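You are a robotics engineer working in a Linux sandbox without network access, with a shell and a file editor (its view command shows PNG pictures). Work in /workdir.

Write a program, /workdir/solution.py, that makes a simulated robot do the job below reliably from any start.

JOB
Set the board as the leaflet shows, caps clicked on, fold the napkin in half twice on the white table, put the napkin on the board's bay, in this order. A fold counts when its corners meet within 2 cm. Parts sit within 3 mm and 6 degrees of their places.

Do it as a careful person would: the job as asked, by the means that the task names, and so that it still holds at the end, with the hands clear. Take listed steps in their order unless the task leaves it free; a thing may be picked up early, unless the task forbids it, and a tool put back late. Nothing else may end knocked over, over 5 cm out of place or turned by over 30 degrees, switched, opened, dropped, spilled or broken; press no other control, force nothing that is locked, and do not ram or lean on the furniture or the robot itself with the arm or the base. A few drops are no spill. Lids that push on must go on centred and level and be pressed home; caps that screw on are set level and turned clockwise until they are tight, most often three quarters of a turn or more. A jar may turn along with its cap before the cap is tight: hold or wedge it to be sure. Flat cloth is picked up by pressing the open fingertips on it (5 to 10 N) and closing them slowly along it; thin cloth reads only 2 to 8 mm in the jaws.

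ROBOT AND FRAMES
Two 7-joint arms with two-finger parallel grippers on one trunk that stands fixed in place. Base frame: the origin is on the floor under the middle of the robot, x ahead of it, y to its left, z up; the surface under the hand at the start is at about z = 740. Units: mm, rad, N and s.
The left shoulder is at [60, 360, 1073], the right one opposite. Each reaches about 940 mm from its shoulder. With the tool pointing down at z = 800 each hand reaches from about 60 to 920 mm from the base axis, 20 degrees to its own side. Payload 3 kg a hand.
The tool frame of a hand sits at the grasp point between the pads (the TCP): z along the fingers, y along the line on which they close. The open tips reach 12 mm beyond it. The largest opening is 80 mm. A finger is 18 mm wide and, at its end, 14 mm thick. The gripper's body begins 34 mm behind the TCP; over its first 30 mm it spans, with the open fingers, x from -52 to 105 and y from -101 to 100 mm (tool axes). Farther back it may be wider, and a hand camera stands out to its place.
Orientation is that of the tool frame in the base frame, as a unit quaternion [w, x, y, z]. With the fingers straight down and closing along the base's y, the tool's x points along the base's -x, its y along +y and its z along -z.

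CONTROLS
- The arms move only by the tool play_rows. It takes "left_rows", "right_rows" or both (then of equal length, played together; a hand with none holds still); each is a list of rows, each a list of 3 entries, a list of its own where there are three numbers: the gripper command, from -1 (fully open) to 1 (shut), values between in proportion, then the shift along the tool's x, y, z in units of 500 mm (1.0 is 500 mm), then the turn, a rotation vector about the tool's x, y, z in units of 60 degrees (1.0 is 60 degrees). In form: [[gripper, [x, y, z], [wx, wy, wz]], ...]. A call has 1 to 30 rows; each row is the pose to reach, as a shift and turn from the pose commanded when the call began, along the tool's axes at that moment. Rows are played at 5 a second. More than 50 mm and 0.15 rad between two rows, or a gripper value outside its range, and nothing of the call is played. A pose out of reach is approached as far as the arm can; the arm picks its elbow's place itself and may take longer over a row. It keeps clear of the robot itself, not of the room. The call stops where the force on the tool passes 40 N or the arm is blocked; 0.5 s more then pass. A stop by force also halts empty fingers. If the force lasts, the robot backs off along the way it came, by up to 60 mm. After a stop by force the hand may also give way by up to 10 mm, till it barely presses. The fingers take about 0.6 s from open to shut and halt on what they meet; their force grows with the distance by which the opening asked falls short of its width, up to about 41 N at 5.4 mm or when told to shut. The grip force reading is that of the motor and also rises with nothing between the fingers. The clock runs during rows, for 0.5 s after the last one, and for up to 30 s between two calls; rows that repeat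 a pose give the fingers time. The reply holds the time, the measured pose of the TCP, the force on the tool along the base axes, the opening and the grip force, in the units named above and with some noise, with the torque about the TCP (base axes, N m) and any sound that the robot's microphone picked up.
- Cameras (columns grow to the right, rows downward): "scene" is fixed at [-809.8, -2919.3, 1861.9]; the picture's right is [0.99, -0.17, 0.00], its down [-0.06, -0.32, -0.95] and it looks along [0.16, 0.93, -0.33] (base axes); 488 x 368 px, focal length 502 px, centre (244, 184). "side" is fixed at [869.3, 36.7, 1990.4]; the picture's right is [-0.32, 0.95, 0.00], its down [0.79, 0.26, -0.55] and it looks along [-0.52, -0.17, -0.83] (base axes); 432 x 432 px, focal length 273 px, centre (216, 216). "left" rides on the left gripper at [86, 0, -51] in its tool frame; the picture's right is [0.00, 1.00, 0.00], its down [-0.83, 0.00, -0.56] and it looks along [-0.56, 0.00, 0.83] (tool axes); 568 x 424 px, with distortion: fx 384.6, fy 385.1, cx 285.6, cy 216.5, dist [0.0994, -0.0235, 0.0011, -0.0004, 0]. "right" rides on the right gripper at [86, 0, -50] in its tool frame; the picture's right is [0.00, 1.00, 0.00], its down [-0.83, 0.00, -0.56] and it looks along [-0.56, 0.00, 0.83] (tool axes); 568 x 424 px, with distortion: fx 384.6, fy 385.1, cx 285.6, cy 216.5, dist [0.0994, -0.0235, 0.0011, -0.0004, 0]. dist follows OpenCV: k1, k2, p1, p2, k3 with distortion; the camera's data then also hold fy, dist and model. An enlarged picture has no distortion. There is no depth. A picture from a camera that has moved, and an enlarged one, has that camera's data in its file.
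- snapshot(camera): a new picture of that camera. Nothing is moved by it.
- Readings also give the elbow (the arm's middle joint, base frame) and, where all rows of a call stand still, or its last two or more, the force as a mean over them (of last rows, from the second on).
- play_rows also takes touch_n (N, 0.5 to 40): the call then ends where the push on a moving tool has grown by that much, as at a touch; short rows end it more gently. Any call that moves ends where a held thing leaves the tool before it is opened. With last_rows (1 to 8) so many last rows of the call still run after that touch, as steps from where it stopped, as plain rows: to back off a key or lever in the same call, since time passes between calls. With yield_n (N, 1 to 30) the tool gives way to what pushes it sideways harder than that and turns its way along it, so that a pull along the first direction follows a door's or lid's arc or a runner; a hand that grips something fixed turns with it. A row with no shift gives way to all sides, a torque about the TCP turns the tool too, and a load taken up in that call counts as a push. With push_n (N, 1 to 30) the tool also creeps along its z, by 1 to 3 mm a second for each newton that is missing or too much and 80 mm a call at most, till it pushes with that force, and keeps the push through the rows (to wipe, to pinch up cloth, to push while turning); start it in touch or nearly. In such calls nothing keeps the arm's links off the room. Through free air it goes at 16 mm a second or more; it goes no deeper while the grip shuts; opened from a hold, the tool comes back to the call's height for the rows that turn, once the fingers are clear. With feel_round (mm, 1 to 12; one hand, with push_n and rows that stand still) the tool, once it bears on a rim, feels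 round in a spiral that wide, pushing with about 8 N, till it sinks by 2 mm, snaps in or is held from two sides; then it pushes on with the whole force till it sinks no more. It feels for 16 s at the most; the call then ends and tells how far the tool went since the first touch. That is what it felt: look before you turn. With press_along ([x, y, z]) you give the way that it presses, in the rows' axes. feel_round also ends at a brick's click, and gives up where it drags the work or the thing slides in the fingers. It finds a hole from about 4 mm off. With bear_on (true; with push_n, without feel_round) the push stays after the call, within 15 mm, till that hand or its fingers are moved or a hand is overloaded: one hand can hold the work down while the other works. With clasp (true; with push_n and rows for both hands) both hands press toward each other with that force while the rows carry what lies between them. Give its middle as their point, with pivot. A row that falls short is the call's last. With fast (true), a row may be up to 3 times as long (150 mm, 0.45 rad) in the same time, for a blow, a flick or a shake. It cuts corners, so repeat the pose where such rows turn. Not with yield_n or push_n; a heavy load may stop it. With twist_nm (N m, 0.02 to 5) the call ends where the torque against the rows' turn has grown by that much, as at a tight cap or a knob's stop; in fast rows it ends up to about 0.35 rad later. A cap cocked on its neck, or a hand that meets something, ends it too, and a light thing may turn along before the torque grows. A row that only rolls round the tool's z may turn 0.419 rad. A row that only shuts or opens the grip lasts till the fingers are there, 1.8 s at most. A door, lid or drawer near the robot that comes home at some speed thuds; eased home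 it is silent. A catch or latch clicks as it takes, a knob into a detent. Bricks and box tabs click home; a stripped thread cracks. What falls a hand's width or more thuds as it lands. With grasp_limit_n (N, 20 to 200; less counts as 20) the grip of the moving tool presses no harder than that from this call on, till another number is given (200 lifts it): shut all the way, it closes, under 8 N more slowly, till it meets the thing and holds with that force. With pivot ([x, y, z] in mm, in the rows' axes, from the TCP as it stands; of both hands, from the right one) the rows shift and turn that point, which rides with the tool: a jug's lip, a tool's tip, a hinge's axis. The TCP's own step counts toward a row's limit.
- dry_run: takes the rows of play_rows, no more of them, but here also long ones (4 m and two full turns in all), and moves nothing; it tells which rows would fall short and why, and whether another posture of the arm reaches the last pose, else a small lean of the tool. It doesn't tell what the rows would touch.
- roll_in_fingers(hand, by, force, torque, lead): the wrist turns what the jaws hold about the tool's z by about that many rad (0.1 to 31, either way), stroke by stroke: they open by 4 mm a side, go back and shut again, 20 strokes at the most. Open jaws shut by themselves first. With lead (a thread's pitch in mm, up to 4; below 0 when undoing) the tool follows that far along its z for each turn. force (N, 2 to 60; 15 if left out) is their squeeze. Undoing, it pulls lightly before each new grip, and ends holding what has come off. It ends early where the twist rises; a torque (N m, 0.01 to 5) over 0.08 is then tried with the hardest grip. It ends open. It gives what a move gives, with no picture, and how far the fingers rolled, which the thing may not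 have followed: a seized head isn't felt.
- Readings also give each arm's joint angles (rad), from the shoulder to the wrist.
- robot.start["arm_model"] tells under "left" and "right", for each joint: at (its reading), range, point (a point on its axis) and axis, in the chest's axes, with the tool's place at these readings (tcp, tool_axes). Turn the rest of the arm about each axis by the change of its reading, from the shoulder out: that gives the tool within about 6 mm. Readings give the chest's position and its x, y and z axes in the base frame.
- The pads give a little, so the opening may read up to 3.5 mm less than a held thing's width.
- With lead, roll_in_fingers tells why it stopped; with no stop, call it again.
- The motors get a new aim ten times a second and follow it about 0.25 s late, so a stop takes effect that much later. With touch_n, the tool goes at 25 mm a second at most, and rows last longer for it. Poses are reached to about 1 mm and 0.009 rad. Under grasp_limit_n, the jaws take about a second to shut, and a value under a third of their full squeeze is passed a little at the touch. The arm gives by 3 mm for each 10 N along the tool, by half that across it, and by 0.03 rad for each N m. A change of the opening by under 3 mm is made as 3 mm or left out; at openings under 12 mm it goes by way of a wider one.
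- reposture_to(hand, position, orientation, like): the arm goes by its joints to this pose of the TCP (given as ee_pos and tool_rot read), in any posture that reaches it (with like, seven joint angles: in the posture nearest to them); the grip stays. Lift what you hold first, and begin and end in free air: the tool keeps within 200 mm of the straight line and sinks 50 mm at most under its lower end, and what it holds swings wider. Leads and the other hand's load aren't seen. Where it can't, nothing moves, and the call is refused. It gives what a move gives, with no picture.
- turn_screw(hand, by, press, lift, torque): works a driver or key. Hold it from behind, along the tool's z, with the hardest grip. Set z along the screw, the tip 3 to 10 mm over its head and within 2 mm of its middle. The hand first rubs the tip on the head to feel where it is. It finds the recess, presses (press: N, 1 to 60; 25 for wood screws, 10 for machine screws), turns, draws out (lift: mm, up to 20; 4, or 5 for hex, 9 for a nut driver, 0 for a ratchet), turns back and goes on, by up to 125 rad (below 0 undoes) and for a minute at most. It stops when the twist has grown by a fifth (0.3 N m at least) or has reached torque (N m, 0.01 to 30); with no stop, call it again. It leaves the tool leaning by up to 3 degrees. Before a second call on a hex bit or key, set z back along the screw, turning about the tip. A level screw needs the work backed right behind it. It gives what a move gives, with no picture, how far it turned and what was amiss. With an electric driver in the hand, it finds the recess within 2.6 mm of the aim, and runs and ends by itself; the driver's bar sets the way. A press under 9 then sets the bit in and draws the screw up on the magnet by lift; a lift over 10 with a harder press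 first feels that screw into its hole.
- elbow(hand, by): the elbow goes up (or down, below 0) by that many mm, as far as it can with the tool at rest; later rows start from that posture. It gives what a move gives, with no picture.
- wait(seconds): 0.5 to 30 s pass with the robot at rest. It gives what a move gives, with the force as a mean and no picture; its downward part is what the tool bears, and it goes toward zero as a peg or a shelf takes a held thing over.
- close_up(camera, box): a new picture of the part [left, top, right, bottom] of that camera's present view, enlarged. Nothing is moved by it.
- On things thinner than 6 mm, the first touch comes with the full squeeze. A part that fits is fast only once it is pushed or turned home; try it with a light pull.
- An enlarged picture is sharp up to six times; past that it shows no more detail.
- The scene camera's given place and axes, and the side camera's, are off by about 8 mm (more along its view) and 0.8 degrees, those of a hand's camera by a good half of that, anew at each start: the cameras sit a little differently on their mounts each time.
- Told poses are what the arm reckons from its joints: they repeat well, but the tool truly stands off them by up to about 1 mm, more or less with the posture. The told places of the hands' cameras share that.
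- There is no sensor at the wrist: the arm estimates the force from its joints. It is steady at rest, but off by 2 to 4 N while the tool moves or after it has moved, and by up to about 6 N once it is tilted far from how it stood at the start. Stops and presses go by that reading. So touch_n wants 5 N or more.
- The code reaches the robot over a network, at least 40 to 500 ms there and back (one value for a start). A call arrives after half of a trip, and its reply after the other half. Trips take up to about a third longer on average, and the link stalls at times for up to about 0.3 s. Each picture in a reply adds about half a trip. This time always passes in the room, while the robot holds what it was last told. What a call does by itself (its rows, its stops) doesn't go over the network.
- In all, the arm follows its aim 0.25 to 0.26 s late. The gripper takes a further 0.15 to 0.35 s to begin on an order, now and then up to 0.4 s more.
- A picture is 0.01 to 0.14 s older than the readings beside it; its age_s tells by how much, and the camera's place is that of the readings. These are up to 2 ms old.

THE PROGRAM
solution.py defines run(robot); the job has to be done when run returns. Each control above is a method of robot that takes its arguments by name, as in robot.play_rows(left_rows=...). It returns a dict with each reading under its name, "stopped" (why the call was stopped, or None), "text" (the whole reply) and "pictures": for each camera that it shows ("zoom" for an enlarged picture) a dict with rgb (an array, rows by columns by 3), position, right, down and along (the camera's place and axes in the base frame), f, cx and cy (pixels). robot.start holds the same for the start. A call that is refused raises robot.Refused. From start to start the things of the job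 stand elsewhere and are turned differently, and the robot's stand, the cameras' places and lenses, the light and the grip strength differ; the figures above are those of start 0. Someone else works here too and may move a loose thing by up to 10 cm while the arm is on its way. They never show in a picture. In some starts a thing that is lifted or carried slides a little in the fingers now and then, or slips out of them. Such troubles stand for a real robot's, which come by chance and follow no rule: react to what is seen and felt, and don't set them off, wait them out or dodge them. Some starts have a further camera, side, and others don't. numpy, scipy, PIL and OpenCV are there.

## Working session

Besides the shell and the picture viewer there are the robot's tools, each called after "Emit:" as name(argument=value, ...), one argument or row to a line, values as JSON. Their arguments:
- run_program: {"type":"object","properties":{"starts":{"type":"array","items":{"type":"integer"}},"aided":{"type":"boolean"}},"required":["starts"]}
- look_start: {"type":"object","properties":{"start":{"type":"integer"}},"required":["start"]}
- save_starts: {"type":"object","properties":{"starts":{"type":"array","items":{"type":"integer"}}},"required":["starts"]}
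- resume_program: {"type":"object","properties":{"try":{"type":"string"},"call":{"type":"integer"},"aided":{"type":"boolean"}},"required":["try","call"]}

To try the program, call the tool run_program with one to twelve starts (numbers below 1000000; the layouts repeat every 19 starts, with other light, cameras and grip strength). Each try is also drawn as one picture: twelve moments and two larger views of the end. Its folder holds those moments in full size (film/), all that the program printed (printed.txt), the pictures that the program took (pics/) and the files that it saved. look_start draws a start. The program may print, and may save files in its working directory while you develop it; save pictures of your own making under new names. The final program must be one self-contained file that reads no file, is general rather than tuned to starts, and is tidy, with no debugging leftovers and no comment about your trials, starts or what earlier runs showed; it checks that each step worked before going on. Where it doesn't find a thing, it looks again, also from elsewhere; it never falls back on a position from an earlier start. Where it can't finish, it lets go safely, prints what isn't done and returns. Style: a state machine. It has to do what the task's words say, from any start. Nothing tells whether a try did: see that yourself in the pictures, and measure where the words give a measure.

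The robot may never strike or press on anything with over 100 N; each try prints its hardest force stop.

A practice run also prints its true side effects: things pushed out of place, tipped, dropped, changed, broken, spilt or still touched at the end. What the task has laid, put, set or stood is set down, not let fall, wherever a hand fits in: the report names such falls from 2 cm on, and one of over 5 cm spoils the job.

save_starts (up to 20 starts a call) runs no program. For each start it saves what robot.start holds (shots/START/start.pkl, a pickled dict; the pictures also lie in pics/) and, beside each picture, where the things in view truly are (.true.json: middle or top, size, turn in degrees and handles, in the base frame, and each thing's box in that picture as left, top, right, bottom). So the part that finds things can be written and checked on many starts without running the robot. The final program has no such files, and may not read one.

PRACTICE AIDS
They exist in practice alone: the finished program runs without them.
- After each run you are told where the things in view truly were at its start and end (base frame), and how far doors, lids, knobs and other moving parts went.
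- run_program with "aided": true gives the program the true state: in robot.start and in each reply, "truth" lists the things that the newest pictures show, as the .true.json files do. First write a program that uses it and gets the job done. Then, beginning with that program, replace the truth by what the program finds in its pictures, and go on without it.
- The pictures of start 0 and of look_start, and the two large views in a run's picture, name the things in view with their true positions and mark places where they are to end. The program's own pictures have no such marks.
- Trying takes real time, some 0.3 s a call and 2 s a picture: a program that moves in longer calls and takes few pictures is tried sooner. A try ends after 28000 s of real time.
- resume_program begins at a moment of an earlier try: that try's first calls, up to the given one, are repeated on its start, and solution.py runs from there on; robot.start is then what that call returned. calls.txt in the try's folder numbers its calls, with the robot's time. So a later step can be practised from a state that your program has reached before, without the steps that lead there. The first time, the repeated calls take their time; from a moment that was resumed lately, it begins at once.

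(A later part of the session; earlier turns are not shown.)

```bash
cd /workdir && cat src/75_setting.py
```

```text
# ---------------------------------------------------------------- setting the board

RETRY_OFFSETS = [(0, 0), (0, 0), (-1.3, 0), (1.3, 0), (0, 1.3), (0, -1.3)]     # ahead of the hand, and to its left


@dataclass
class Plan:
    """How one hand takes a part and where it sets it down."""
    hand: str
    pick: np.ndarray
    put: np.ndarray
    goal: Place
    final: bool
    cost: float


def tilt_for(held, axis, yaw):
    """The tilt of the hand at which what it holds has that axis."""
    return (np.degrees(np.arctan2(-held.axis[0], -held.axis[2]) - np.arctan2(axis @ level(yaw), axis[2])) + 180) % 360 - 180


def tips_depth(tilt):
    """How far the fingertips reach below the grasp point."""
    return 12 * np.cos(np.radians(tilt)) + 9 * abs(np.sin(np.radians(tilt)))


def in_tool_axes(place, pose):
    return Place((place.foot - pose[:3]) @ axes_of(pose), place.axis @ axes_of(pose))


def in_base_axes(held, pose):
    return Place(pose[:3] + axes_of(pose) @ held.foot, axes_of(pose) @ held.axis)


def pose_for(held, goal, yaw):
    """The pose of the hand that brings what it holds to the goal."""
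    pose = pose_of(goal.foot, yaw, tilt_for(held, goal.axis, yaw))
    return shifted(pose, -axes_of(pose) @ held.foot)


class Setting(Workplace):
    """The states that put the parts in their places."""

    def __init__(self, robot):
        super().__init__(robot)
        self.part = None
        self.plan = None
        self.origin = None      # where the part was taken from
        self.held = None        # the place of the part in the tool's axes
        self.doubtful = {"stopper", "cap"}      # parts of which it is not sure which way up they are
        self.guesses = []       # where the search has already thought to see the missing part
        self.trust = 0.0        # the evidence for the way in which the cap is taken to point

    def search(self):
        """Look closely for a missing part, standing or lying: first where it was last, then all over."""
        part = self.part
        spots = [on_board(self.board, x, y) for x in (150, -80) for y in (-170, 40, 250, 460)]
        if part.name in self.lost:
            last = self.lost[part.name]
            spots = [last] + sorted(spots, key=lambda spot: norm(spot[:2] - last[:2]))
        others = [place.point(PARTS[name].height / 2) for name, place in self.places.items()]
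        for near in spots:
            hand = nearer_hand(near)
            views = [self.look(hand, near, 330, arm_heading(hand, near) + angle) for angle in (-35, 35)]
            found = []
            for score, place in scan(views, self.whites[hand], part, self.board, near, 140):
                middle = place.point(part.height / 2)
                score -= 0.06 * sum(norm(middle - guess) < 20 for guess in self.guesses)
                if all(norm(middle - known) > 20 for known in others) and not any(self.taken(v, part, place) for v in views):
                    found.append((score, place))
            score, place = max(found, key=lambda guess: guess[0], default=(0, None))
            if score > 0.22:
                self.guesses.append(place.point(part.height / 2))
                self.note = (score, place.point(part.height / 2), place.axis)
                self.places[part.name] = place
                self.doubtful.add(part.name)
                return self.choose
        self.guesses = []
        raise Failed(f"the {part.name} is nowhere to be seen")

    def examine(self):
        """Look at a part closely from two sides, to tell whether it stands, lies or is upside down."""
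        part, believed = self.part, self.places[self.part.name]
        middle = believed.point(part.height / 2)
        options = []
        for hand in HANDS:
            poses = [pose_of(middle + (90 + part.height) * UP - 45 * level(yaw), yaw, tilt)
                     for yaw in free_yaws(hand, middle)[::2] for tilt in (0, 15, 30)]
            poses = self.ranked(hand, poses, OPEN, self.obstacles(), apart=65)
            options.append((sum(cost - 100 for cost, _ in poses), hand, [pose for _, pose in poses]))
        _, hand, poses = min(options, key=lambda option: option[0])
        self.doubtful.discard(part.name)
        self.trust = 0.0
        if poses:
            views = [self.look_from(hand, pose) for pose in poses]
            found = scan(views, self.whites[hand], part, self.board, middle, 12 + part.height / 2)
            self.note = tuple(x for score, place in found[:3] for x in (score, place.point(part.height / 2), place.axis))
            if not found or found[0][0] < 0.18:
                self.lose(part, self.lost.get(part.name, middle))
                raise Failed(f"the {part.name} is not where it was seen")
            self.places[part.name] = max(found, key=lambda guess: guess[0] + 0.025 * guess[1].axis @ believed.axis)[1]
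        return self.choose

    def pick_pose(self, part, yaw, tilt):
        """The pose in which the fingers hold the part where it is; they close across a leaning one."""
        place = self.places[part.name]
        if abs(place.axis[2]) < 0.99:
            yaw += (heading(place.axis) - yaw + 90) % 180 - 90
        point = place.point(part.grip_height if place.axis[2] > -0.9 else part.height / 3)
        return pose_of(vec(*point[:2], max(point[2], ground(self.board, point) + tips_depth(tilt) + 2.5)), yaw, tilt)

    def ranked(self, hand, poses, opening, obstacles, apart=50):
        """Of poses to come straight down to, the best few that differ, with their costs."""
        if not poses:
            return []
        gaps = clearance(carried(hand_points(opening), poses), obstacles)
        costs = np.maximum(0, 16 - gaps) ** 2 / 6
        for i, pose in enumerate(poses):
            costs[i] += abs(pose[3] - arm_heading(hand, pose)) / 15
            costs[i] += max(strain(hand, shifted(pose, z * UP), 30) for z in (0, 100)) / 3
        best = []
        for i in np.argsort(costs):
            if gaps[i] > 2.5 and strain(hand, poses[i], 0) == 0 and all(abs(poses[i][3] - p[3]) > apart for _, p in best):
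                best.append((costs[i], poses[i]))
        return best[:2]

    def picks(self, hand, part, obstacles):
        """The ways in which a hand can take a part, with their costs."""
        place = self.places[part.name]
        yaws = free_yaws(hand, place.foot)
        for tilt in (0, 7, 14, 21, 27, 34, -10, -20, -30, -39) if place.upright else range(-60, 31, 5):
            poses = [self.pick_pose(part, yaw, tilt) for yaw in (yaws if abs(place.axis[2]) >= 0.99 else yaws[::9])]
            poses = [pose for pose in poses if yaws[0] <= pose[3] <= yaws[-1]]
            yield from self.ranked(hand, poses, min(OPEN, part.grip_width + 16), obstacles)

    def effort(self, part, seated=()):
        """About what it costs to take a part, once some others are seated."""
        obstacles, least = self.obstacles(part.name, seated), np.inf
        for cost, _ in (pick for hand in HANDS for pick in self.picks(hand, part, obstacles)):
            least = min(least, cost)
            if least < 20:
                break
        return least

    def waiting(self):
        return [part for part in PARTS.values() if part.name not in self.home]

    def next_part(self):
        """The next part of the leaflet; but first one that is missing, or that the others are about to shut in."""
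        waiting = self.waiting()
        missing = [part for part in waiting if part.name not in self.places]
        if missing:
            return missing[0]
        for i, part in enumerate(waiting):
            later = self.effort(part, waiting[:i])
            if later > 30 and self.effort(part) < later - 10:
                return part
        return waiting[0]

    def free_spots(self):
        """Spots in the bay where the part can be set aside."""
        spots = [on_board(self.board, x, y, BAY_FLOOR) for x, y in BAY_SPOTS]
        others = [place.foot for name, place in self.places.items() if name != self.part.name]
        return [spot for spot in spots if all(norm((spot - foot)[:2]) > 65 for foot in others)][:2]

    def goals(self):
        """Where the part may be put, as (point, lean of its axis, cost, whether that is its place).

        A part that has to be turned over need not be brought quite upright: its weight does the rest.
        """
        part, place = self.part, self.places[self.part.name]
        spots = self.free_spots()
        here = place.point(part.height / 2)
        here = vec(*here[:2], ground(self.board, here))
        goals = [(self.seat_of(part).foot, 0, 0, True)] * (part is self.waiting()[0])
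        if place.upright:
            return goals + [(spot, 0, 22, False) for spot in spots if here[2] != BAY_FLOOR]
        for point, cost in ((here, 20), (spots[0], 25)):
            goals += [(point, lean, cost + abs(lean), False) for lean in part.steady * span(1, 0.25)]
        lying = [(spots[0], 90)] + [(here, 80)] * (max(part.slants) > 10)
        return goals + [(point, sign * lean, cost + lean - 90, False)
                        for point, cost in lying for sign in (-1, 1) for lean in (90, 100, 105, 110)]

    def put_pose(self, held, point, lean, yaw):
        """The pose that holds the part on a point with that lean; a lying part may have to drop a little."""
        rest = self.part.resting(turn("z", yaw) @ turn("y", lean) @ UP)
        pose = pose_for(held, Place(point + rest.foot, rest.axis), yaw)
        return at_height(pose, max(pose[2], point[2] + tips_depth(pose[4]) + 4)) if abs(lean) >= 90 else pose

    def plans(self, hand):
        part, place = self.part, self.places[self.part.name]
        obstacles, goals = self.obstacles(without=part.name), self.goals()
        for pick_cost, pick in self.picks(hand, part, obstacles):
            held = in_tool_axes(place, pick)
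            for point, lean, extra, final in goals:
                slant = self.put_pose(held, point, lean, 0)[4]
                if not (-40 < slant < 28 if final else -62 < slant < 36):
                    continue
                yaws = free_yaws(hand, point)[::1 if final else 3]
                puts = [self.put_pose(held, point, lean, yaw) for yaw in yaws]
                for cost, put in self.ranked(hand, puts, part.grip_width + 10, obstacles):
                    cost += pick_cost + extra + (0.3 if final or place.upright else 0.05) * abs(slant)
                    yield Plan(hand, pick, put, in_base_axes(held, put), final, cost)

    def feasible(self, plan):
        self.make_room(plan.hand)
        over_pick, over_put = shifted(plan.pick, 80 * UP), shifted(plan.put, (self.part.depth + 30) * UP)
        return self.arms.can_follow(plan.hand, [over_pick, plan.pick, over_pick, over_put, plan.put])

    def choose(self):
        """Take the next part and plan which hand moves it, and how."""
        if not self.surveyed:
            return self.find_board
        if not self.waiting():
            return self.check_board
        self.part = self.next_part()
        if self.part.name not in self.places:
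            return self.search
        if self.part.name in self.doubtful:
            return self.examine
        self.tries[self.part.name] += 1
        if self.tries[self.part.name] > 12:
            return self.finish
        plans = sorted((plan for hand in HANDS for plan in self.plans(hand)), key=lambda plan: plan.cost)
        self.plan = next(filter(self.feasible, plans[:25]), None)
        return self.approach if self.plan else self.fetch

    def rough_plans(self, hand):
        """Plans, each with an opening, to take a lying part any way round and lay it in the bay."""
        part, place = self.part, self.places[self.part.name]
        middle, spot = place.point(part.height / 2), self.free_spots()[0]
        floor = float(ground(self.board, middle))
        obstacles = self.obstacles(without=part.name)
        for yaw in free_yaws(hand, middle)[::2]:
            along = abs(place.axis @ level(yaw + 90))
            opening = part.height * along + 2 * part.radius * np.sqrt(1 - along ** 2) + 9
            picks = [pose_of(vec(*middle[:2], max(middle[2], floor + tips_depth(tilt) + 2.5)), yaw, tilt)
                     for tilt in (0, 12, 24, -12, -24, -36) if opening < OPEN]
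            for cost, pick in self.ranked(hand, picks, opening, obstacles):
                puts = [pose_of(spot + (pick[2] - floor) * UP, angle, pick[4]) for angle in free_yaws(hand, spot)[::3]]
                for more, put in self.ranked(hand, puts, OPEN, obstacles)[:1]:
                    goal = in_base_axes(in_tool_axes(place, pick), put)
                    yield Plan(hand, pick, put, goal, False, cost + more + opening / 2), opening

    def fetch(self):
        """Bring an awkwardly lying part to the bay, where there is room to take it properly."""
        part, arms = self.part, self.arms
        place = self.places[part.name]
        plans = [] if place.upright else [plan for hand in HANDS for plan in self.rough_plans(hand)]
        self.plan, opening = next((plan for plan in sorted(plans, key=lambda plan: plan[0].cost)[:25]
                                   if self.feasible(plan[0])), (None, None))
        if self.plan is None:
            raise Failed(f"no hand gets at the {part.name}")
        hand, pick, put = self.plan.hand, self.plan.pick, self.plan.put
        self.travel(hand, shifted(pick, (2 * part.radius + 20) * UP))
        arms.grip(hand, opening, opening)
        self.lose(part, place.foot)
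        if arms.move(hand, pick, step=5, touch_n=8):
            raise Failed(f"the {part.name} is not between the fingers")
        arms.grip(hand, 0, 0, grasp_limit_n=28)
        if arms.width(hand) < 4:
            raise Failed(f"the fingers missed the {part.name}")
        self.held, self.origin = in_tool_axes(place, pick), None
        way = route(hand, pick, shifted(put, 22 * UP), self.bulk(), self.obstacles(without=part.name), 0.8)
        arms.move(hand, *way, step=15)
        arms.move(hand, shifted(put, -2 * UP), step=3, touch_n=6)
        return self.release

    def refresh(self, part, view, reach):
        """Measure a part's place again; returns whether it is still about there."""
        place = self.places[part.name]
        if abs(place.axis[2]) > 0.99:
            foot, score = fit_place(view, part, place.foot, place.axis, reach)
            axis = place.axis
        else:
            foot, axis, score = fit_pose([view], part, place.foot, place.axis, np.diag([reach, reach, 1]) / 3,
                                         [6 * UP], place.point(part.height / 2))
        self.note = (foot - place.foot, score)
        if score > part.least_match:
            self.places[part.name] = Place(foot, axis)
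        return score > part.least_match

    def approach(self):
        """Hover over the part and see whether it is still there."""
        part, hand = self.part, self.plan.hand
        place = self.places[part.name]
        top = max(place.foot[2], place.point(part.height)[2])
        hover = at_height(self.plan.pick, max(top + 70, self.plan.pick[2] + 85))
        view = self.look_from(hand, pose_of(hover[:3], hover[3], max(hover[4], 0)))
        if not self.refresh(part, view, 9.0):
            self.lose(part, place.foot)
            raise Failed(f"the {part.name} is not where it was seen")
        place = self.places[part.name]
        if part.name == "cap":
            self.trust += right_way_round(view, part, place)
            if self.trust < 0:
                self.trust = -self.trust
                self.places[part.name] = Place(place.point(part.height), -place.axis)
                return self.choose
        self.lost.pop(part.name, None)
        self.travel(hand, hover)
        return self.grasp

    def grasp(self):
        part, hand, arms = self.part, self.plan.hand, self.arms
        pick = self.pick_pose(part, *self.plan.pick[3:5])
        arms.openings[hand] = min(OPEN, part.grip_width + 16)
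        arms.move(hand, shifted(pick, 42 * UP), shifted(pick, 42 * UP), step=25)
        place = self.places[part.name]
        there = self.refresh(part, self.view(hand), 3.0)
        pick = self.pick_pose(part, *pick[3:5])
        if not there or arms.move(hand, pick, step=5, touch_n=8):
            self.lose(part, place.foot)
            raise Failed(f"the {part.name} is not under the fingers")
        arms.grip(hand, 0, 0, grasp_limit_n=28)
        self.origin = self.places.pop(part.name)
        held = in_tool_axes(self.origin, arms.pose(hand))
        self.held = Place(held.foot * vec(1, 0, 1), unit(held.axis * vec(1, 0, 1)))
        if abs(arms.width(hand) + 1.5 - part.grip_width) > 5:
            raise Dropped(f"the fingers missed the {part.name}")
        self.tries["seat"] = 0
        return self.carry

    def depth(self):
        return self.part.depth if self.plan.final else 0.0

    def over_goal(self, height):
        goal = self.seat_of(self.part) if self.plan.final else self.plan.goal
        return shifted(pose_for(self.held, goal, self.plan.put[3]), height * UP)

    def move_held(self, *poses, **options):
        hand = self.plan.hand
        touched = self.arms.move(hand, *poses, **options)
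        if self.arms.width(hand) < self.part.grip_width - 8:
            raise Dropped("it slipped out of the fingers")
        return touched

    def bulk(self):
        """Points on the hand and on the part that it holds, in the tool's axes."""
        ends = [self.held.point(height) + circle(self.held.axis, self.part.radius) for height in (0, self.part.height)]
        return np.concatenate([hand_points(self.arms.width(self.plan.hand)), *ends])

    def carry(self):
        """Carry the part low and gently, so that little can happen to it."""
        hand = self.plan.hand
        way = route(hand, self.arms.pose(hand), self.over_goal(self.depth() + 22), self.bulk(), self.obstacles(), 0.8)
        self.move_held(way[0], step=8)
        self.move_held(*way[1:], way[-1], step=20)
        return self.align

    def align(self):
        """Over the seat: measure it, and how the part lies in the fingers, in one picture."""
        part, hand = self.part, self.plan.hand
        self.arms.settle(hand)
        view, now = self.view(hand), self.arms.pose(hand)
        board, _, share = fit_board([view], self.board, reaches=(4, 2, 1))
        if share < 0.4 and self.plan.final and not part.host:
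            board, _, share = fit_board([view], self.board)
            if share < 0.3:
                self.surveyed = False
                raise Failed("the board is not where it was")
        self.note = (board - self.board, share)
        if share > 0.4 and self.plan.final:
            self.board = board
        if part.host and self.plan.final:
            note = self.note
            self.refresh(PARTS[part.host], view, 3.0)
            self.note = note + self.note
        place = in_base_axes(self.held, now)
        side = axes_of(now)[:, 1]
        ahead = np.cross(side, UP)
        firm = fit_pose([view], part, place.foot, place.axis, [0.25 * ahead, 0.8 * side, 0.3 * UP],
                        [0.15 * side, 0.6 * ahead], now[:3])
        slid = max((fit_pose([view], part, place.foot - drop * UP, place.axis, [2 * ahead, 0.8 * side, 5 * UP],
                             [4 * side, 0.6 * ahead], now[:3]) for drop in (0, 10)), key=lambda fit: fit[2])
        foot, axis, score = slid if slid[2] > firm[2] + (0.0 if self.tries["seat"] else 0.1) else firm
        self.note += ('firm', (firm[0] - place.foot) @ np.c_[ahead, side, UP], firm[2], 'slid', (slid[0] - place.foot) @ np.c_[ahead, side, UP], np.degrees((slid[1] - place.axis) @ ahead), slid[2])
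        if score < 0.12:
            raise Failed(f"the {part.name} has turned in the fingers")
        self.held = in_tool_axes(Place(foot, axis), now)
        return self.set_down

    def aim(self, height, offset):
        """Come down in short steps to a height over the goal, evening out the arm's errors; tells of a touch."""
        hand = self.plan.hand
        for above, gain in ((12, 1.0), (6, 0.6), (0, 0.5), (0, 0.5), (0, 0.5)):
            now, goal = self.arms.pose(hand), shifted(self.over_goal(height + above), offset)
            miss = in_base_axes(self.held, goal).foot - in_base_axes(self.held, now).foot
            if norm(miss[:2]) < 0.4 and abs(miss[2]) < 1.5:
                break
            target = goal if gain == 1 else shifted(now, miss * vec(gain, gain, 1))
            if self.move_held(target, target, step=10, touch_n=7):
                return True
        return False

    def set_down(self):
        """Lower the part till it touches; if it has not sunk into its seat, lift it and aim again."""
        part, hand, arms = self.part, self.plan.hand, self.arms
        tries, depth = self.tries["seat"], self.depth()
        offset = turn("z", self.plan.put[3]) @ vec(*RETRY_OFFSETS[tries], 0)
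        clicks = arms.clicks
        touched = self.aim(depth + 3, offset)
        if depth > 25 and not touched:
            touched = self.aim(4, offset)
        if not touched:
            now = arms.pose(hand)
            self.move_held(at_height(now, self.over_goal(-3)[2]), step=2, touch_n=5.5)
        short = arms.pose(hand)[2] - self.over_goal(0)[2]
        self.note = (arms.pose(hand) - self.over_goal(0))[:3]
        self.tries["clicked"] = arms.clicks - clicks
        if short < 4 or not self.plan.final:
            return self.release
        self.tries["seat"] += 1
        self.move_held(at_height(arms.pose(hand), self.over_goal(depth + 22)[2]), step=6)
        if self.tries["seat"] < len(RETRY_OFFSETS):
            return self.align
        raise Failed(f"the {part.name} does not go into its place")

    def let_go(self, hand, rise):
        self.arms.grip(hand, *[min(OPEN, self.arms.width(hand) + 12)] * 2)
        self.held = None
        self.arms.shift(hand, rise * UP, step=10)

    def release(self):
        part, hand = self.part, self.plan.hand
        place = self.places[part.name] = self.seat_of(part) if self.plan.final else self.plan.goal
        self.lost.pop(part.name, None)
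        self.guesses = []
        self.let_go(hand, 42)
        if place.axis[2] > 0.999:
            return self.inspect
        self.doubtful.add(part.name)
        return self.choose

    def inspect(self):
        """See that the part has stayed where it was put."""
        part, hand = self.part, self.plan.hand
        meant = self.places[part.name]
        self.arms.openings[hand] = OPEN
        self.arms.shift(hand, 35 * UP)
        self.arms.settle(hand)
        if not self.refresh(part, self.view(hand), 6.0):
            self.lose(part, meant.foot)
            raise Failed(f"the {part.name} did not stay where it was put")
        miss = norm(self.places[part.name].foot - meant.foot)
        if not self.plan.final or miss > (1.5 if part.name == "carafe" and self.tries[part.name] < 3 else 2.8):
            return self.choose
        if part.click_force and not self.tries["clicked"]:
            return self.press
        self.home.append(part.name)
        return self.choose

    def press(self):
        """Press the stopper or the cap with the shut fingers till it clicks."""
        part, arms = self.part, self.arms
        tips = self.places[part.name].point(part.height + 12.5)
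        options = [(cost + 5 * (hand != self.plan.hand), hand, pose) for hand in HANDS for cost, pose in self.ranked(
            hand, [pose_of(tips, yaw) for yaw in free_yaws(hand, tips)], 0, self.obstacles(without=part.name))]
        if not options:
            raise Failed(f"no hand can press the {part.name}")
        _, hand, pose = min(options, key=lambda option: option[0])
        self.plan.hand, clicks = hand, arms.clicks
        self.travel(hand, shifted(pose, 45 * UP))
        arms.grip(hand, 0, 0)
        arms.move(hand, shifted(pose, 8 * UP), step=10)
        arms.move(hand, shifted(pose, -2 * UP), step=2, touch_n=5.5)
        for force in (part.click_force, part.click_force + 4, 34):
            arms.grip(hand, *[0] * 10, push_n=force)
            if arms.clicks > clicks:
                break
        arms.shift(hand, (0.55 * force + 30) * UP, step=8)
        if arms.clicks == clicks:
            raise Failed(f"the {part.name} did not click")
        self.tries["clicked"] = 1
        return self.inspect

    def check_board(self):
        """See from above that all parts still stand in their places."""
        middle = on_board(self.board, 95, 0)
        views = [self.look("right", middle, 340, arm_heading("right", middle) + angle) for angle in (-20, 20)]
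        hosts = [part.host for part in PARTS.values() if part.click_force]
        self.note = ()
        for part in PARTS.values():
            seat = self.places[part.name].foot
            fits = [fit_place(view, part, seat, reach=5.0) for view in views]
            self.note += (part.name, [[norm(foot - seat), score] for foot, score in fits])
            if part.name not in hosts and not any(norm(foot - seat) < 3.5 and score > 0.2 for foot, score in fits):
                self.home.remove(part.name)
                self.lose(part, seat)
                raise Failed(f"the {part.name} has left its place")
        return self.finish if "napkin" in self.home else self.look_at_napkin

    def put_back(self):
        """Get rid of a part that the fingers still hold: where it came from, or else straight down."""
        plan, arms = self.plan, self.arms
        if self.origin and plan.goal is not self.origin:
            self.plan = Plan(plan.hand, plan.pick, plan.pick, self.origin, False, 0)
            return self.carry
        self.origin = None
        arms.move(plan.hand, at_height(arms.pose(plan.hand), TABLE + 14), step=5, touch_n=6)
        self.lose(self.part, in_base_axes(self.held, arms.pose(plan.hand)).foot)
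        self.let_go(plan.hand, 60)
        return self.choose
```

```bash
cd /workdir && cat src/60_cloth.py src/80_folding.py src/90_job.py debug.py
```

```text
# ---------------------------------------------------------------- the napkin

NAPKIN = 261.0
HANG = 103.5                # how far the napkin hangs below fingers that hold its middle
LANE = -74.0                # the line across the board along which it is drawn into the bay
TIPS_DOWN = TABLE + 13      # height of the grasp point with the fingertips on flat cloth


@dataclass
class Outline:
    """The napkin's border as seen from above, and the least oblong round it."""
    border: np.ndarray
    middle: np.ndarray
    angle: float
    size: np.ndarray
    area: float = 0.0
    whole: bool = False

    def point(self, x, y, z=TABLE):
        """A point given in the oblong's axes."""
        return vec(*self.middle[:2], z) + turn("z", self.angle) @ vec(x, y, 0)

    def corner(self, direction):
        """The corner that points in a direction, counted from the oblong's x axis."""
        outward = level(self.angle + direction)
        depth = self.border @ outward[:2]
        return vec(*self.border[depth > depth.max() - 1].mean(0), TABLE) + 1.5 * outward

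    def fits(self, size, tolerance):
        return bool((abs(self.size - size) < tolerance).all() and self.area > 0.8 * self.size.prod())


def napkin_outline(views, white, near, z, angle):
    """The outline of the red cloth near a point, with the oblong's axes nearest to that angle; or None."""
    xs, ys = near[0] + span(330, 1), near[1] + span(400, 1)
    red, seen = 0.0, 0.0
    for view in views:
        mask, valid = view.flat(colour_mask(view, white, "red"), xs, ys, z)
        red, seen = red + mask * valid, seen + valid
    mask = cv2.morphologyEx(np.uint8(red > 0.55 * seen), cv2.MORPH_OPEN, np.ones((3, 3)))
    mask = cv2.morphologyEx(mask, cv2.MORPH_CLOSE, np.ones((5, 5)))
    borders = cv2.findContours(mask, cv2.RETR_EXTERNAL, cv2.CHAIN_APPROX_NONE)[0]
    cells = max(borders, key=cv2.contourArea, default=None)
    if cells is None or cv2.contourArea(cells) < 3000:
        return None
    rows, columns = cells[:, 0, 1], cells[:, 0, 0]
    whole = bool(cv2.erode(np.uint8(seen > 0), np.ones((7, 7)), borderValue=0)[rows, columns].all())
    border = np.c_[xs[rows], ys[columns]]
    angle += (cv2.minAreaRect(np.float32(border))[2] - angle + 45) % 90 - 45
    axes = turn("z", angle)[:2, :2]
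    low, high = (border @ axes).min(0), (border @ axes).max(0)
    return Outline(border, vec(*axes @ (low + high) / 2, TABLE), angle, high - low + 1, cv2.contourArea(cells), whole)


def lies_as_seen(view, white, outline):
    """Whether a close picture shows the napkin within the outline that was found before."""
    points = outline.middle + grid(span(220, 3), span(220, 3), [3])
    depth = np.array([cv2.pointPolygonTest(np.float32(outline.border[::8]), tuple(p[:2]), True) for p in points])
    pixels = view.project(points)
    telling = view.shows(pixels) & (abs(depth) > 7) & (abs(depth) < 25)
    red = sample(colour_mask(view, white, "red"), pixels[telling]) > 0.5
    return bool(np.sum(red != (depth[telling] > 0)) <= 0.25 * len(red))


# ---------------------------------------------------------------- folding the napkin

class Folding(Workplace):
    """The states that fold the napkin and bring it to the bay. Each move ends with a look at the napkin."""

    def expect(self, middle, angle, size):
        """Say how the napkin should lie now; its x axis points from the first fold to the open edge."""
        self.napkin = Outline(None, vec(*middle[:2], TABLE), angle, size * vec(1, 1))
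        return self.look_at_napkin

    def look_at_napkin(self):
        """Look from above till all of the napkin has been seen, and go on according to how it lies."""
        if self.napkin is None:
            self.expect(on_board(self.board, -45, 300), self.board[2], NAPKIN)
        near, angle, views = self.napkin.middle, self.napkin.angle, []
        for x, y in [(0, 0)] + [(x, y) for y in (0, 150, -150) for x in (-100, 100)]:
            views.append(self.look("left", near + vec(x, y, 0), 400 if views else 190 + 0.75 * self.napkin.size.max()))
            napkin = napkin_outline(views, self.whites["left"], near, ground(self.board, near) + 3, angle)
            if napkin and napkin.whole:
                break
        else:
            raise Failed("the napkin is not to be seen")
        self.napkin = napkin
        self.note = (napkin.middle[:2], napkin.angle, napkin.size, napkin.area / napkin.size.prod())
        x, y = in_board_axes(self.board, napkin.middle) - vec(LANE, 0)
        if napkin.fits(NAPKIN + 7, 12):
            return self.pinch_middle
        if napkin.fits(vec(NAPKIN / 2 + 2, NAPKIN + 4), 14):
            return self.pinch_end
        if not napkin.fits(NAPKIN / 2 + 3, 20):
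            raise Failed("the napkin is not folded true")
        if np.hypot(x, y) < 40:
            self.home.append("napkin")
            return self.check_board
        if abs(napkin.angle - self.board[2] - 135) > 8 or abs(x) > 15 or not 232 < y < 290:
            return self.turn_napkin
        return self.pinch_corner

    def bear_on(self, poses, opening, force):
        """Set the open fingertips down on the cloth and press, if it still lies as it was seen."""
        arms = self.arms
        arms.openings.update({hand: opening for hand in poses})
        for above, step in ((40, 45), (7, 17)):
            arms.follow({hand: [shifted(pose, above * UP)] for hand, pose in poses.items()}, step=step)
        if not all(lies_as_seen(self.view(hand), self.whites[hand], self.napkin) for hand in poses):
            raise Failed("the napkin is not where it was seen")
        arms.follow({hand: [pose] for hand, pose in poses.items()}, step=3)
        arms.grip(list(poses), *[opening] * 4, push_n=force, grasp_limit_n=200)

    def sweep(self, way, force, last):
        """Close the left hand along the cloth, while the finger ahead keeps it pinned."""
        arms = self.arms
        start, first = arms.pose("left"), arms.openings["left"]
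        openings = np.repeat(np.linspace(first, 12, 9)[1:], 2)
        for _ in range(5):
            poses = [at_height(shifted(start, way * (first - opening) / 2), arms.pose("left")[2]) for opening in openings]
            stop = arms.play({"left": arms.rows("left", poses, openings)}, push_n=force)
            openings = openings[openings < arms.width("left") + 1]
            if "passed its limit" not in stop or not len(openings):
                break
        arms.grip_pushing("left", force, last, last)

    def side_by_side(self, middle, angle, z, apart=232):
        """Poses of both hands on a line across the napkin, closing along the angle, cameras outward."""
        return {hand: pose_of(vec(*middle[:2], z) + side * apart / 2 * level(angle + 90), angle - side * 90)
                for hand, side in zip(HANDS, (-1, 1))}

    def move_both(self, middle, angle, z, step):
        paths = {hand: [pose] for hand, pose in self.side_by_side(middle, angle, z).items()}
        self.arms.follow(paths, step=step, cloth=True)

    def pinch_middle(self):
        """Pinch up the napkin's middle line with both hands."""
        arms, napkin = self.arms, self.napkin
        middle = np.mean([napkin.corner(direction) for direction in (45, 135, 225, 315)], 0)
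        above = self.side_by_side(middle, napkin.angle, TABLE + 200, 260)
        self.travel("left", above["left"])
        arms.move("right", above["right"])
        self.bear_on(self.side_by_side(middle, napkin.angle, TIPS_DOWN), self.P["w1"], 10)
        arms.grip_pushing(HANDS, 10, 0, 0)
        self.note = ([arms.width(hand) for hand in HANDS],)
        if not all(1 < arms.width(hand) < 4.6 for hand in HANDS):
            arms.grip_pushing(HANDS, 5, 20, 40, 54, 60)
            raise Failed("the fingers did not take one clean pleat")
        self.move_both(middle, napkin.angle, TIPS_DOWN + HANG + 21, 12)
        return self.first_fold

    def first_fold(self):
        """Lay down the napkin that hangs by its middle, drawing the fold towards the robot."""
        angle, end = self.board[2], on_board(self.board, np.clip(430 - self.board[0], -115, -45), 290)
        self.move_both(end + 1.35 * HANG * level(angle), angle, TIPS_DOWN + HANG + 21, 6)
        self.move_both(end, angle, TIPS_DOWN + 5, 10.5)
        self.arms.grip(HANDS, 30, OPEN, OPEN)
        self.move_both(end, angle, TABLE + 180, 36)
        return self.expect(end + 50 * level(angle), angle, vec(NAPKIN / 2, NAPKIN))

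    def pinch_end(self):
        """Take both layers of the folded napkin's left end."""
        left, right = self.napkin.corner(45), self.napkin.corner(-45)
        along = unit(left - right)
        point = left + 63 * np.cross(UP, along) + (5 - 53 / 2) * along
        pose = at_height(pose_of(point, heading(along) - 90, 0, -1.2), TIPS_DOWN)
        self.travel("left", shifted(pose, 60 * UP))
        self.bear_on({"left": pose}, 53, 8)
        self.sweep(-along, 8, 4)
        self.note = (self.arms.width("left"),)
        if not 4.5 < self.arms.width("left") < 7.8:
            self.undo_sweep(-along, 53)
            raise Failed("the fingers did not take both layers cleanly")
        return self.second_fold

    def undo_sweep(self, way, opening):
        start = self.arms.pose("left")
        openings = np.linspace(12, opening + 8, 10)
        poses = [shifted(start, -way * (width - 12) / 2) for width in openings]
        self.arms.play({"left": self.arms.rows("left", poses, openings)}, push_n=5)
        self.arms.openings["left"] = opening + 8

    def second_fold(self):
        """Carry that end over in an arc, lay it on the other end, and smooth the corners down."""
        arms, napkin = self.arms, self.napkin
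        left, right = napkin.corner(45), napkin.corner(-45)
        along, start = unit(left - right), arms.pose("left")
        angle, radius = heading(along) - 90, (start[:3] - (left + right) / 2) @ along
        arc = [pose_of(vec(*start[:2], TIPS_DOWN + 1 + 12 * t) + 0.9 * radius * np.sin(np.pi * t) * UP
                       - (radius + self.P["over"] / 2) * (1 - np.cos(np.pi * t)) * along, angle)
               for t in np.linspace(0, 1, 25)[1:]]
        self.expect(napkin.point(0, -NAPKIN / 4), angle, NAPKIN / 2)
        arms.move("left", *arc, cloth=True)
        arms.grip("left", 20, 40, 40)
        arms.shift("left", 70 * UP, step=20)
        corner = at_height(pose_of(right + 16 * along + 15 * np.cross(UP, along), angle - 90), TIPS_DOWN + 4)
        arms.openings["left"] = 30
        arms.move("left", shifted(corner, 43 * UP))
        arms.move("left", corner, step=8)
        arms.grip("left", *[30] * 4, push_n=5)
        arms.shift("left", 60 * UP, step=8)
        return self.look_at_napkin

    def turn_napkin(self):
        """Press on the napkin and slide it round till its closed corner, where all layers join, faces the bay."""
        arms, napkin = self.arms, self.napkin
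        goal, angle = on_board(self.board, LANE, 250), self.board[2] + 135
        swing = angle - napkin.angle
        pose = pose_of(napkin.point(0, 0, TIPS_DOWN + 4), -swing / 2)
        self.travel("left", shifted(pose, 60 * UP))
        self.bear_on({"left": pose}, 60, 8)
        arms.move("left", pose_of(vec(*goal[:2], arms.pose("left")[2]), swing / 2), step=5, push_n=8)
        arms.shift("left", 70 * UP, step=20)
        return self.expect(goal, angle, NAPKIN / 2)

    def pinch_corner(self):
        """Take all four layers at the closed corner."""
        napkin = self.napkin
        back = level(napkin.angle - 45)
        depth = napkin.border @ back[:2]
        tip = vec(*napkin.border[abs(depth - depth.min() - 22) < 3].mean(0), TIPS_DOWN + 3) - 22 * back
        inside, opening = self.P["ins"], self.P["ins"] + 14
        pose = pose_of(tip + (inside - opening / 2) * back, napkin.angle - 135)
        self.travel("left", shifted(pose, 60 * UP))
        self.bear_on({"left": pose}, opening, self.P["f"])
        self.sweep(back, self.P["f"], 0)
        self.note = (self.arms.width("left"),)
        if not 2.2 < self.arms.width("left") < self.P["most"]:
            self.undo_sweep(back, opening)
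            raise Failed("the fingers did not take the corner cleanly")
        return self.drag_into_bay

    def drag_into_bay(self):
        """Lift that corner over the board's rim and draw the rest after it, so that the layers trail alike."""
        arms, start = self.arms, self.arms.pose("left")
        z, back = self.P["z"], level(self.board[2] + 90)
        end = pose_of(on_board(self.board, LANE, -64, z), self.board[2])
        self.probe("pinched")
        arms.move("left", at_height(shifted(start, -8 * back), z), step=8, cloth=True)
        self.probe("lifted")
        arms.move("left", shifted(end, 25 * back), step=10, cloth=True)
        arms.move("left", at_height(end, BAY_FLOOR + 19), step=6, cloth=True)
        self.probe("down")
        arms.grip("left", 18, 26, 26)
        arms.shift("left", 80 * UP, step=20)
        return self.expect(on_board(self.board, *BAY_MIDDLE), self.napkin.angle, NAPKIN / 2)


# ---------------------------------------------------------------- the job

class Job(Setting, Folding):
    """The state machine."""
    P = dict(over=1, ins=34, f=14, z=794, most=8, w1=52)

    def run(self):
        state = self.find_board
        while state:
            try:
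                state = state()
            except Exception as trouble:
                print(f"{state.__name__}: {trouble}")
                self.tries["trouble"] += 1
                self.tries[str(trouble)] += 1
                self.stuck = self.stuck or self.tries["trouble"] > 20 or self.tries[str(trouble)] > 5
                self.slipped = isinstance(trouble, Dropped)
                state = self.recover if self.tries["trouble"] < 25 else self.report

    stuck = slipped = False

    def recover(self):
        """After a trouble: get rid of what is held, rise, and take the job up again where it stands."""
        arms = self.arms
        if self.held is not None:
            hand = self.plan.hand
            if not self.slipped and arms.width(hand) > 4:
                return self.put_back
            self.lose(self.part, in_base_axes(self.held, arms.pose(hand)).foot)
            self.held = None
        for hand in HANDS:
            if arms.pose(hand)[2] < TABLE + 170:
                arms.grip(hand, *[min(OPEN, max(arms.openings[hand], arms.width(hand) + 12))] * 2)
                arms.shift(hand, 60 * UP, step=12)
        if self.stuck:
            return self.finish
        return self.look_at_napkin if self.napkin and "napkin" not in self.home else self.choose

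    def finish(self):
        for hand in HANDS:
            self.arms.openings[hand] = OPEN
            self.park(hand)
        return self.report

    def report(self):
        undone = [name for name in [*PARTS, "napkin"] if name not in self.home]
        print(f"Not done: {', '.join(undone)}." if undone else "The board is set and the napkin lies in its bay.")


def run(robot):
    Job(robot).run()


# ---- development only
import builtins, pickle, time, traceback, os, re
np.set_printoptions(suppress=True, precision=1, linewidth=220)
def log(*a):
    with open('log.txt', 'a') as f: builtins.print(*a, file=f)
def variant():
    m = re.search(r'start(\d+)', os.getcwd()); return int(m.group(1)) if m else -1
class Spy:
    def __init__(s, r): s.r = r; s.start = r.start; s.Refused = r.Refused; s.n = 0; s.t0 = time.time(); s.job = None; s.truth = {}; s.state = ''
    def __getattr__(s, name):
        def call(**k):
            o = getattr(s.r, name)(**k)
            T = {t['name']: t for t in o.get('truth', [])}; s.truth.update(T)
            if name in ('snapshot', 'close_up'):
                s.n += 1; j = s.job
                o['state'] = {a: b for a, b in j.arms.reading.items() if a not in ('pictures', 'truth', 'text')}; o['cam'] = k['camera']
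                o['job'] = dict(state=s.state, mounts=j.mounts, whites=j.whites, board=j.board, places={k: (v.foot, v.axis) for k, v in j.places.items()}, held=j.held and (j.held.foot, j.held.axis), part=j.part and j.part.name, poses={h: j.arms.pose(h) for h in HANDS})
                pickle.dump(o, open('snap%03d.pkl' % s.n, 'wb')); t = T.get(FULL.get(j.part and j.part.name))
                log('  SHOT', s.n, k['camera'], s.state, *([t['centre'], 'tilt', t.get('tilt')] if t else []), *([np.int32(T['napkin']['own_corners']).tolist()] if 'napkin' in T and len(j.home) >= 7 else []))
            elif name == 'dry_run':
                if 'every row' not in o['text']: log('  dry', o['text'][:200])
            else:
                hs = [h for h in HANDS if h + '_rows' in k or k.get('hand') == h]
                log('  t=%.1f' % o['time'], [len(k.get(h + '_rows', [])) for h in hs][:1], {a: b for a, b in k.items() if 'rows' not in a} or '', *[f"{h[0]} {o[h+'_ee_pos']} F={o[h+'_contact_force']} T={o[h+'_torque']} w={o[h+'_grip_width']} gf={o[h+'_gripper_force']}" for h in hs], *(['STOP ' + o['stopped']] if o['stopped'] else []))
                for l in o['text'].split('\n'):
                    if not l.startswith(('time', 'left_', 'right_', 'chest', 'right joints', 'left joints', 'stopped', 'stops so')): log('     >', l)
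            return o
        return call
FULL = {'cup': 'copper cup', 'carafe': 'small carafe', 'stopper': 'carafe stopper', 'glass': 'small martini glass', 'dish': 'olive dish', 'atomiser': 'vermouth atomiser', 'cap': 'atomiser cap'}
STATES = re.findall(r'return self\.(\w+)\n', SOURCE) + ['find_board', 'recover', 'finish', 'check_board', 'look_at_napkin', 'choose']
def wrap(name):
    f = getattr(Job, name)
    def g(self):
        spy = self.arms.robot; spy.state = name; self.note = ''
        log('STATE', name, self.part.name if self.part else '', 't=%.0f real=%.0f' % (self.arms.reading['time'], time.time() - spy.t0))
        try: n = f(self)
        except Exception as e: log('FAIL', name, repr(e), self.note); raise
        if name == 'calibrate': log('NOTE', self.board, {h: m.round() for h, m in self.mounts.items()})
        if name == 'survey': log('NOTE', {k: np.int32(v.foot[:2].round()).tolist() for k, v in self.places.items()}, [(o.middle[:2].round().tolist(), np.round(o.half).tolist(), round(o.angle)) for o in self.fixed[:1] + self.fixed[3:]])
        if name == 'choose' and n.__name__ == 'approach': log('NOTE', self.part.name, self.plan.hand, self.plan.pick[:5], self.plan.put[:5], self.plan.final, '%.0f' % self.plan.cost)
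        if not isinstance(self.note, str) or self.note: log('NOTE', name, self.part and self.part.name, *[np.round(v, 2).tolist() if not isinstance(v, str) else v for v in (self.note if isinstance(self.note, tuple) else [self.note])])
        return n
    g.__name__ = name; setattr(Job, name, g)
for _n in set(STATES):
    if callable(getattr(Job, _n, None)): wrap(_n)
def run(robot):
    spy = Spy(robot); spy.job = Job(spy)
    try: HOOK(spy.job); spy.job.run()
    except Exception: log(traceback.format_exc()); builtins.print(traceback.format_exc()[-500:])
def probe(self, tag): log('PROBE', tag); self.arms.picture('left')
Job.probe = probe
def HOOK(job): pass
```

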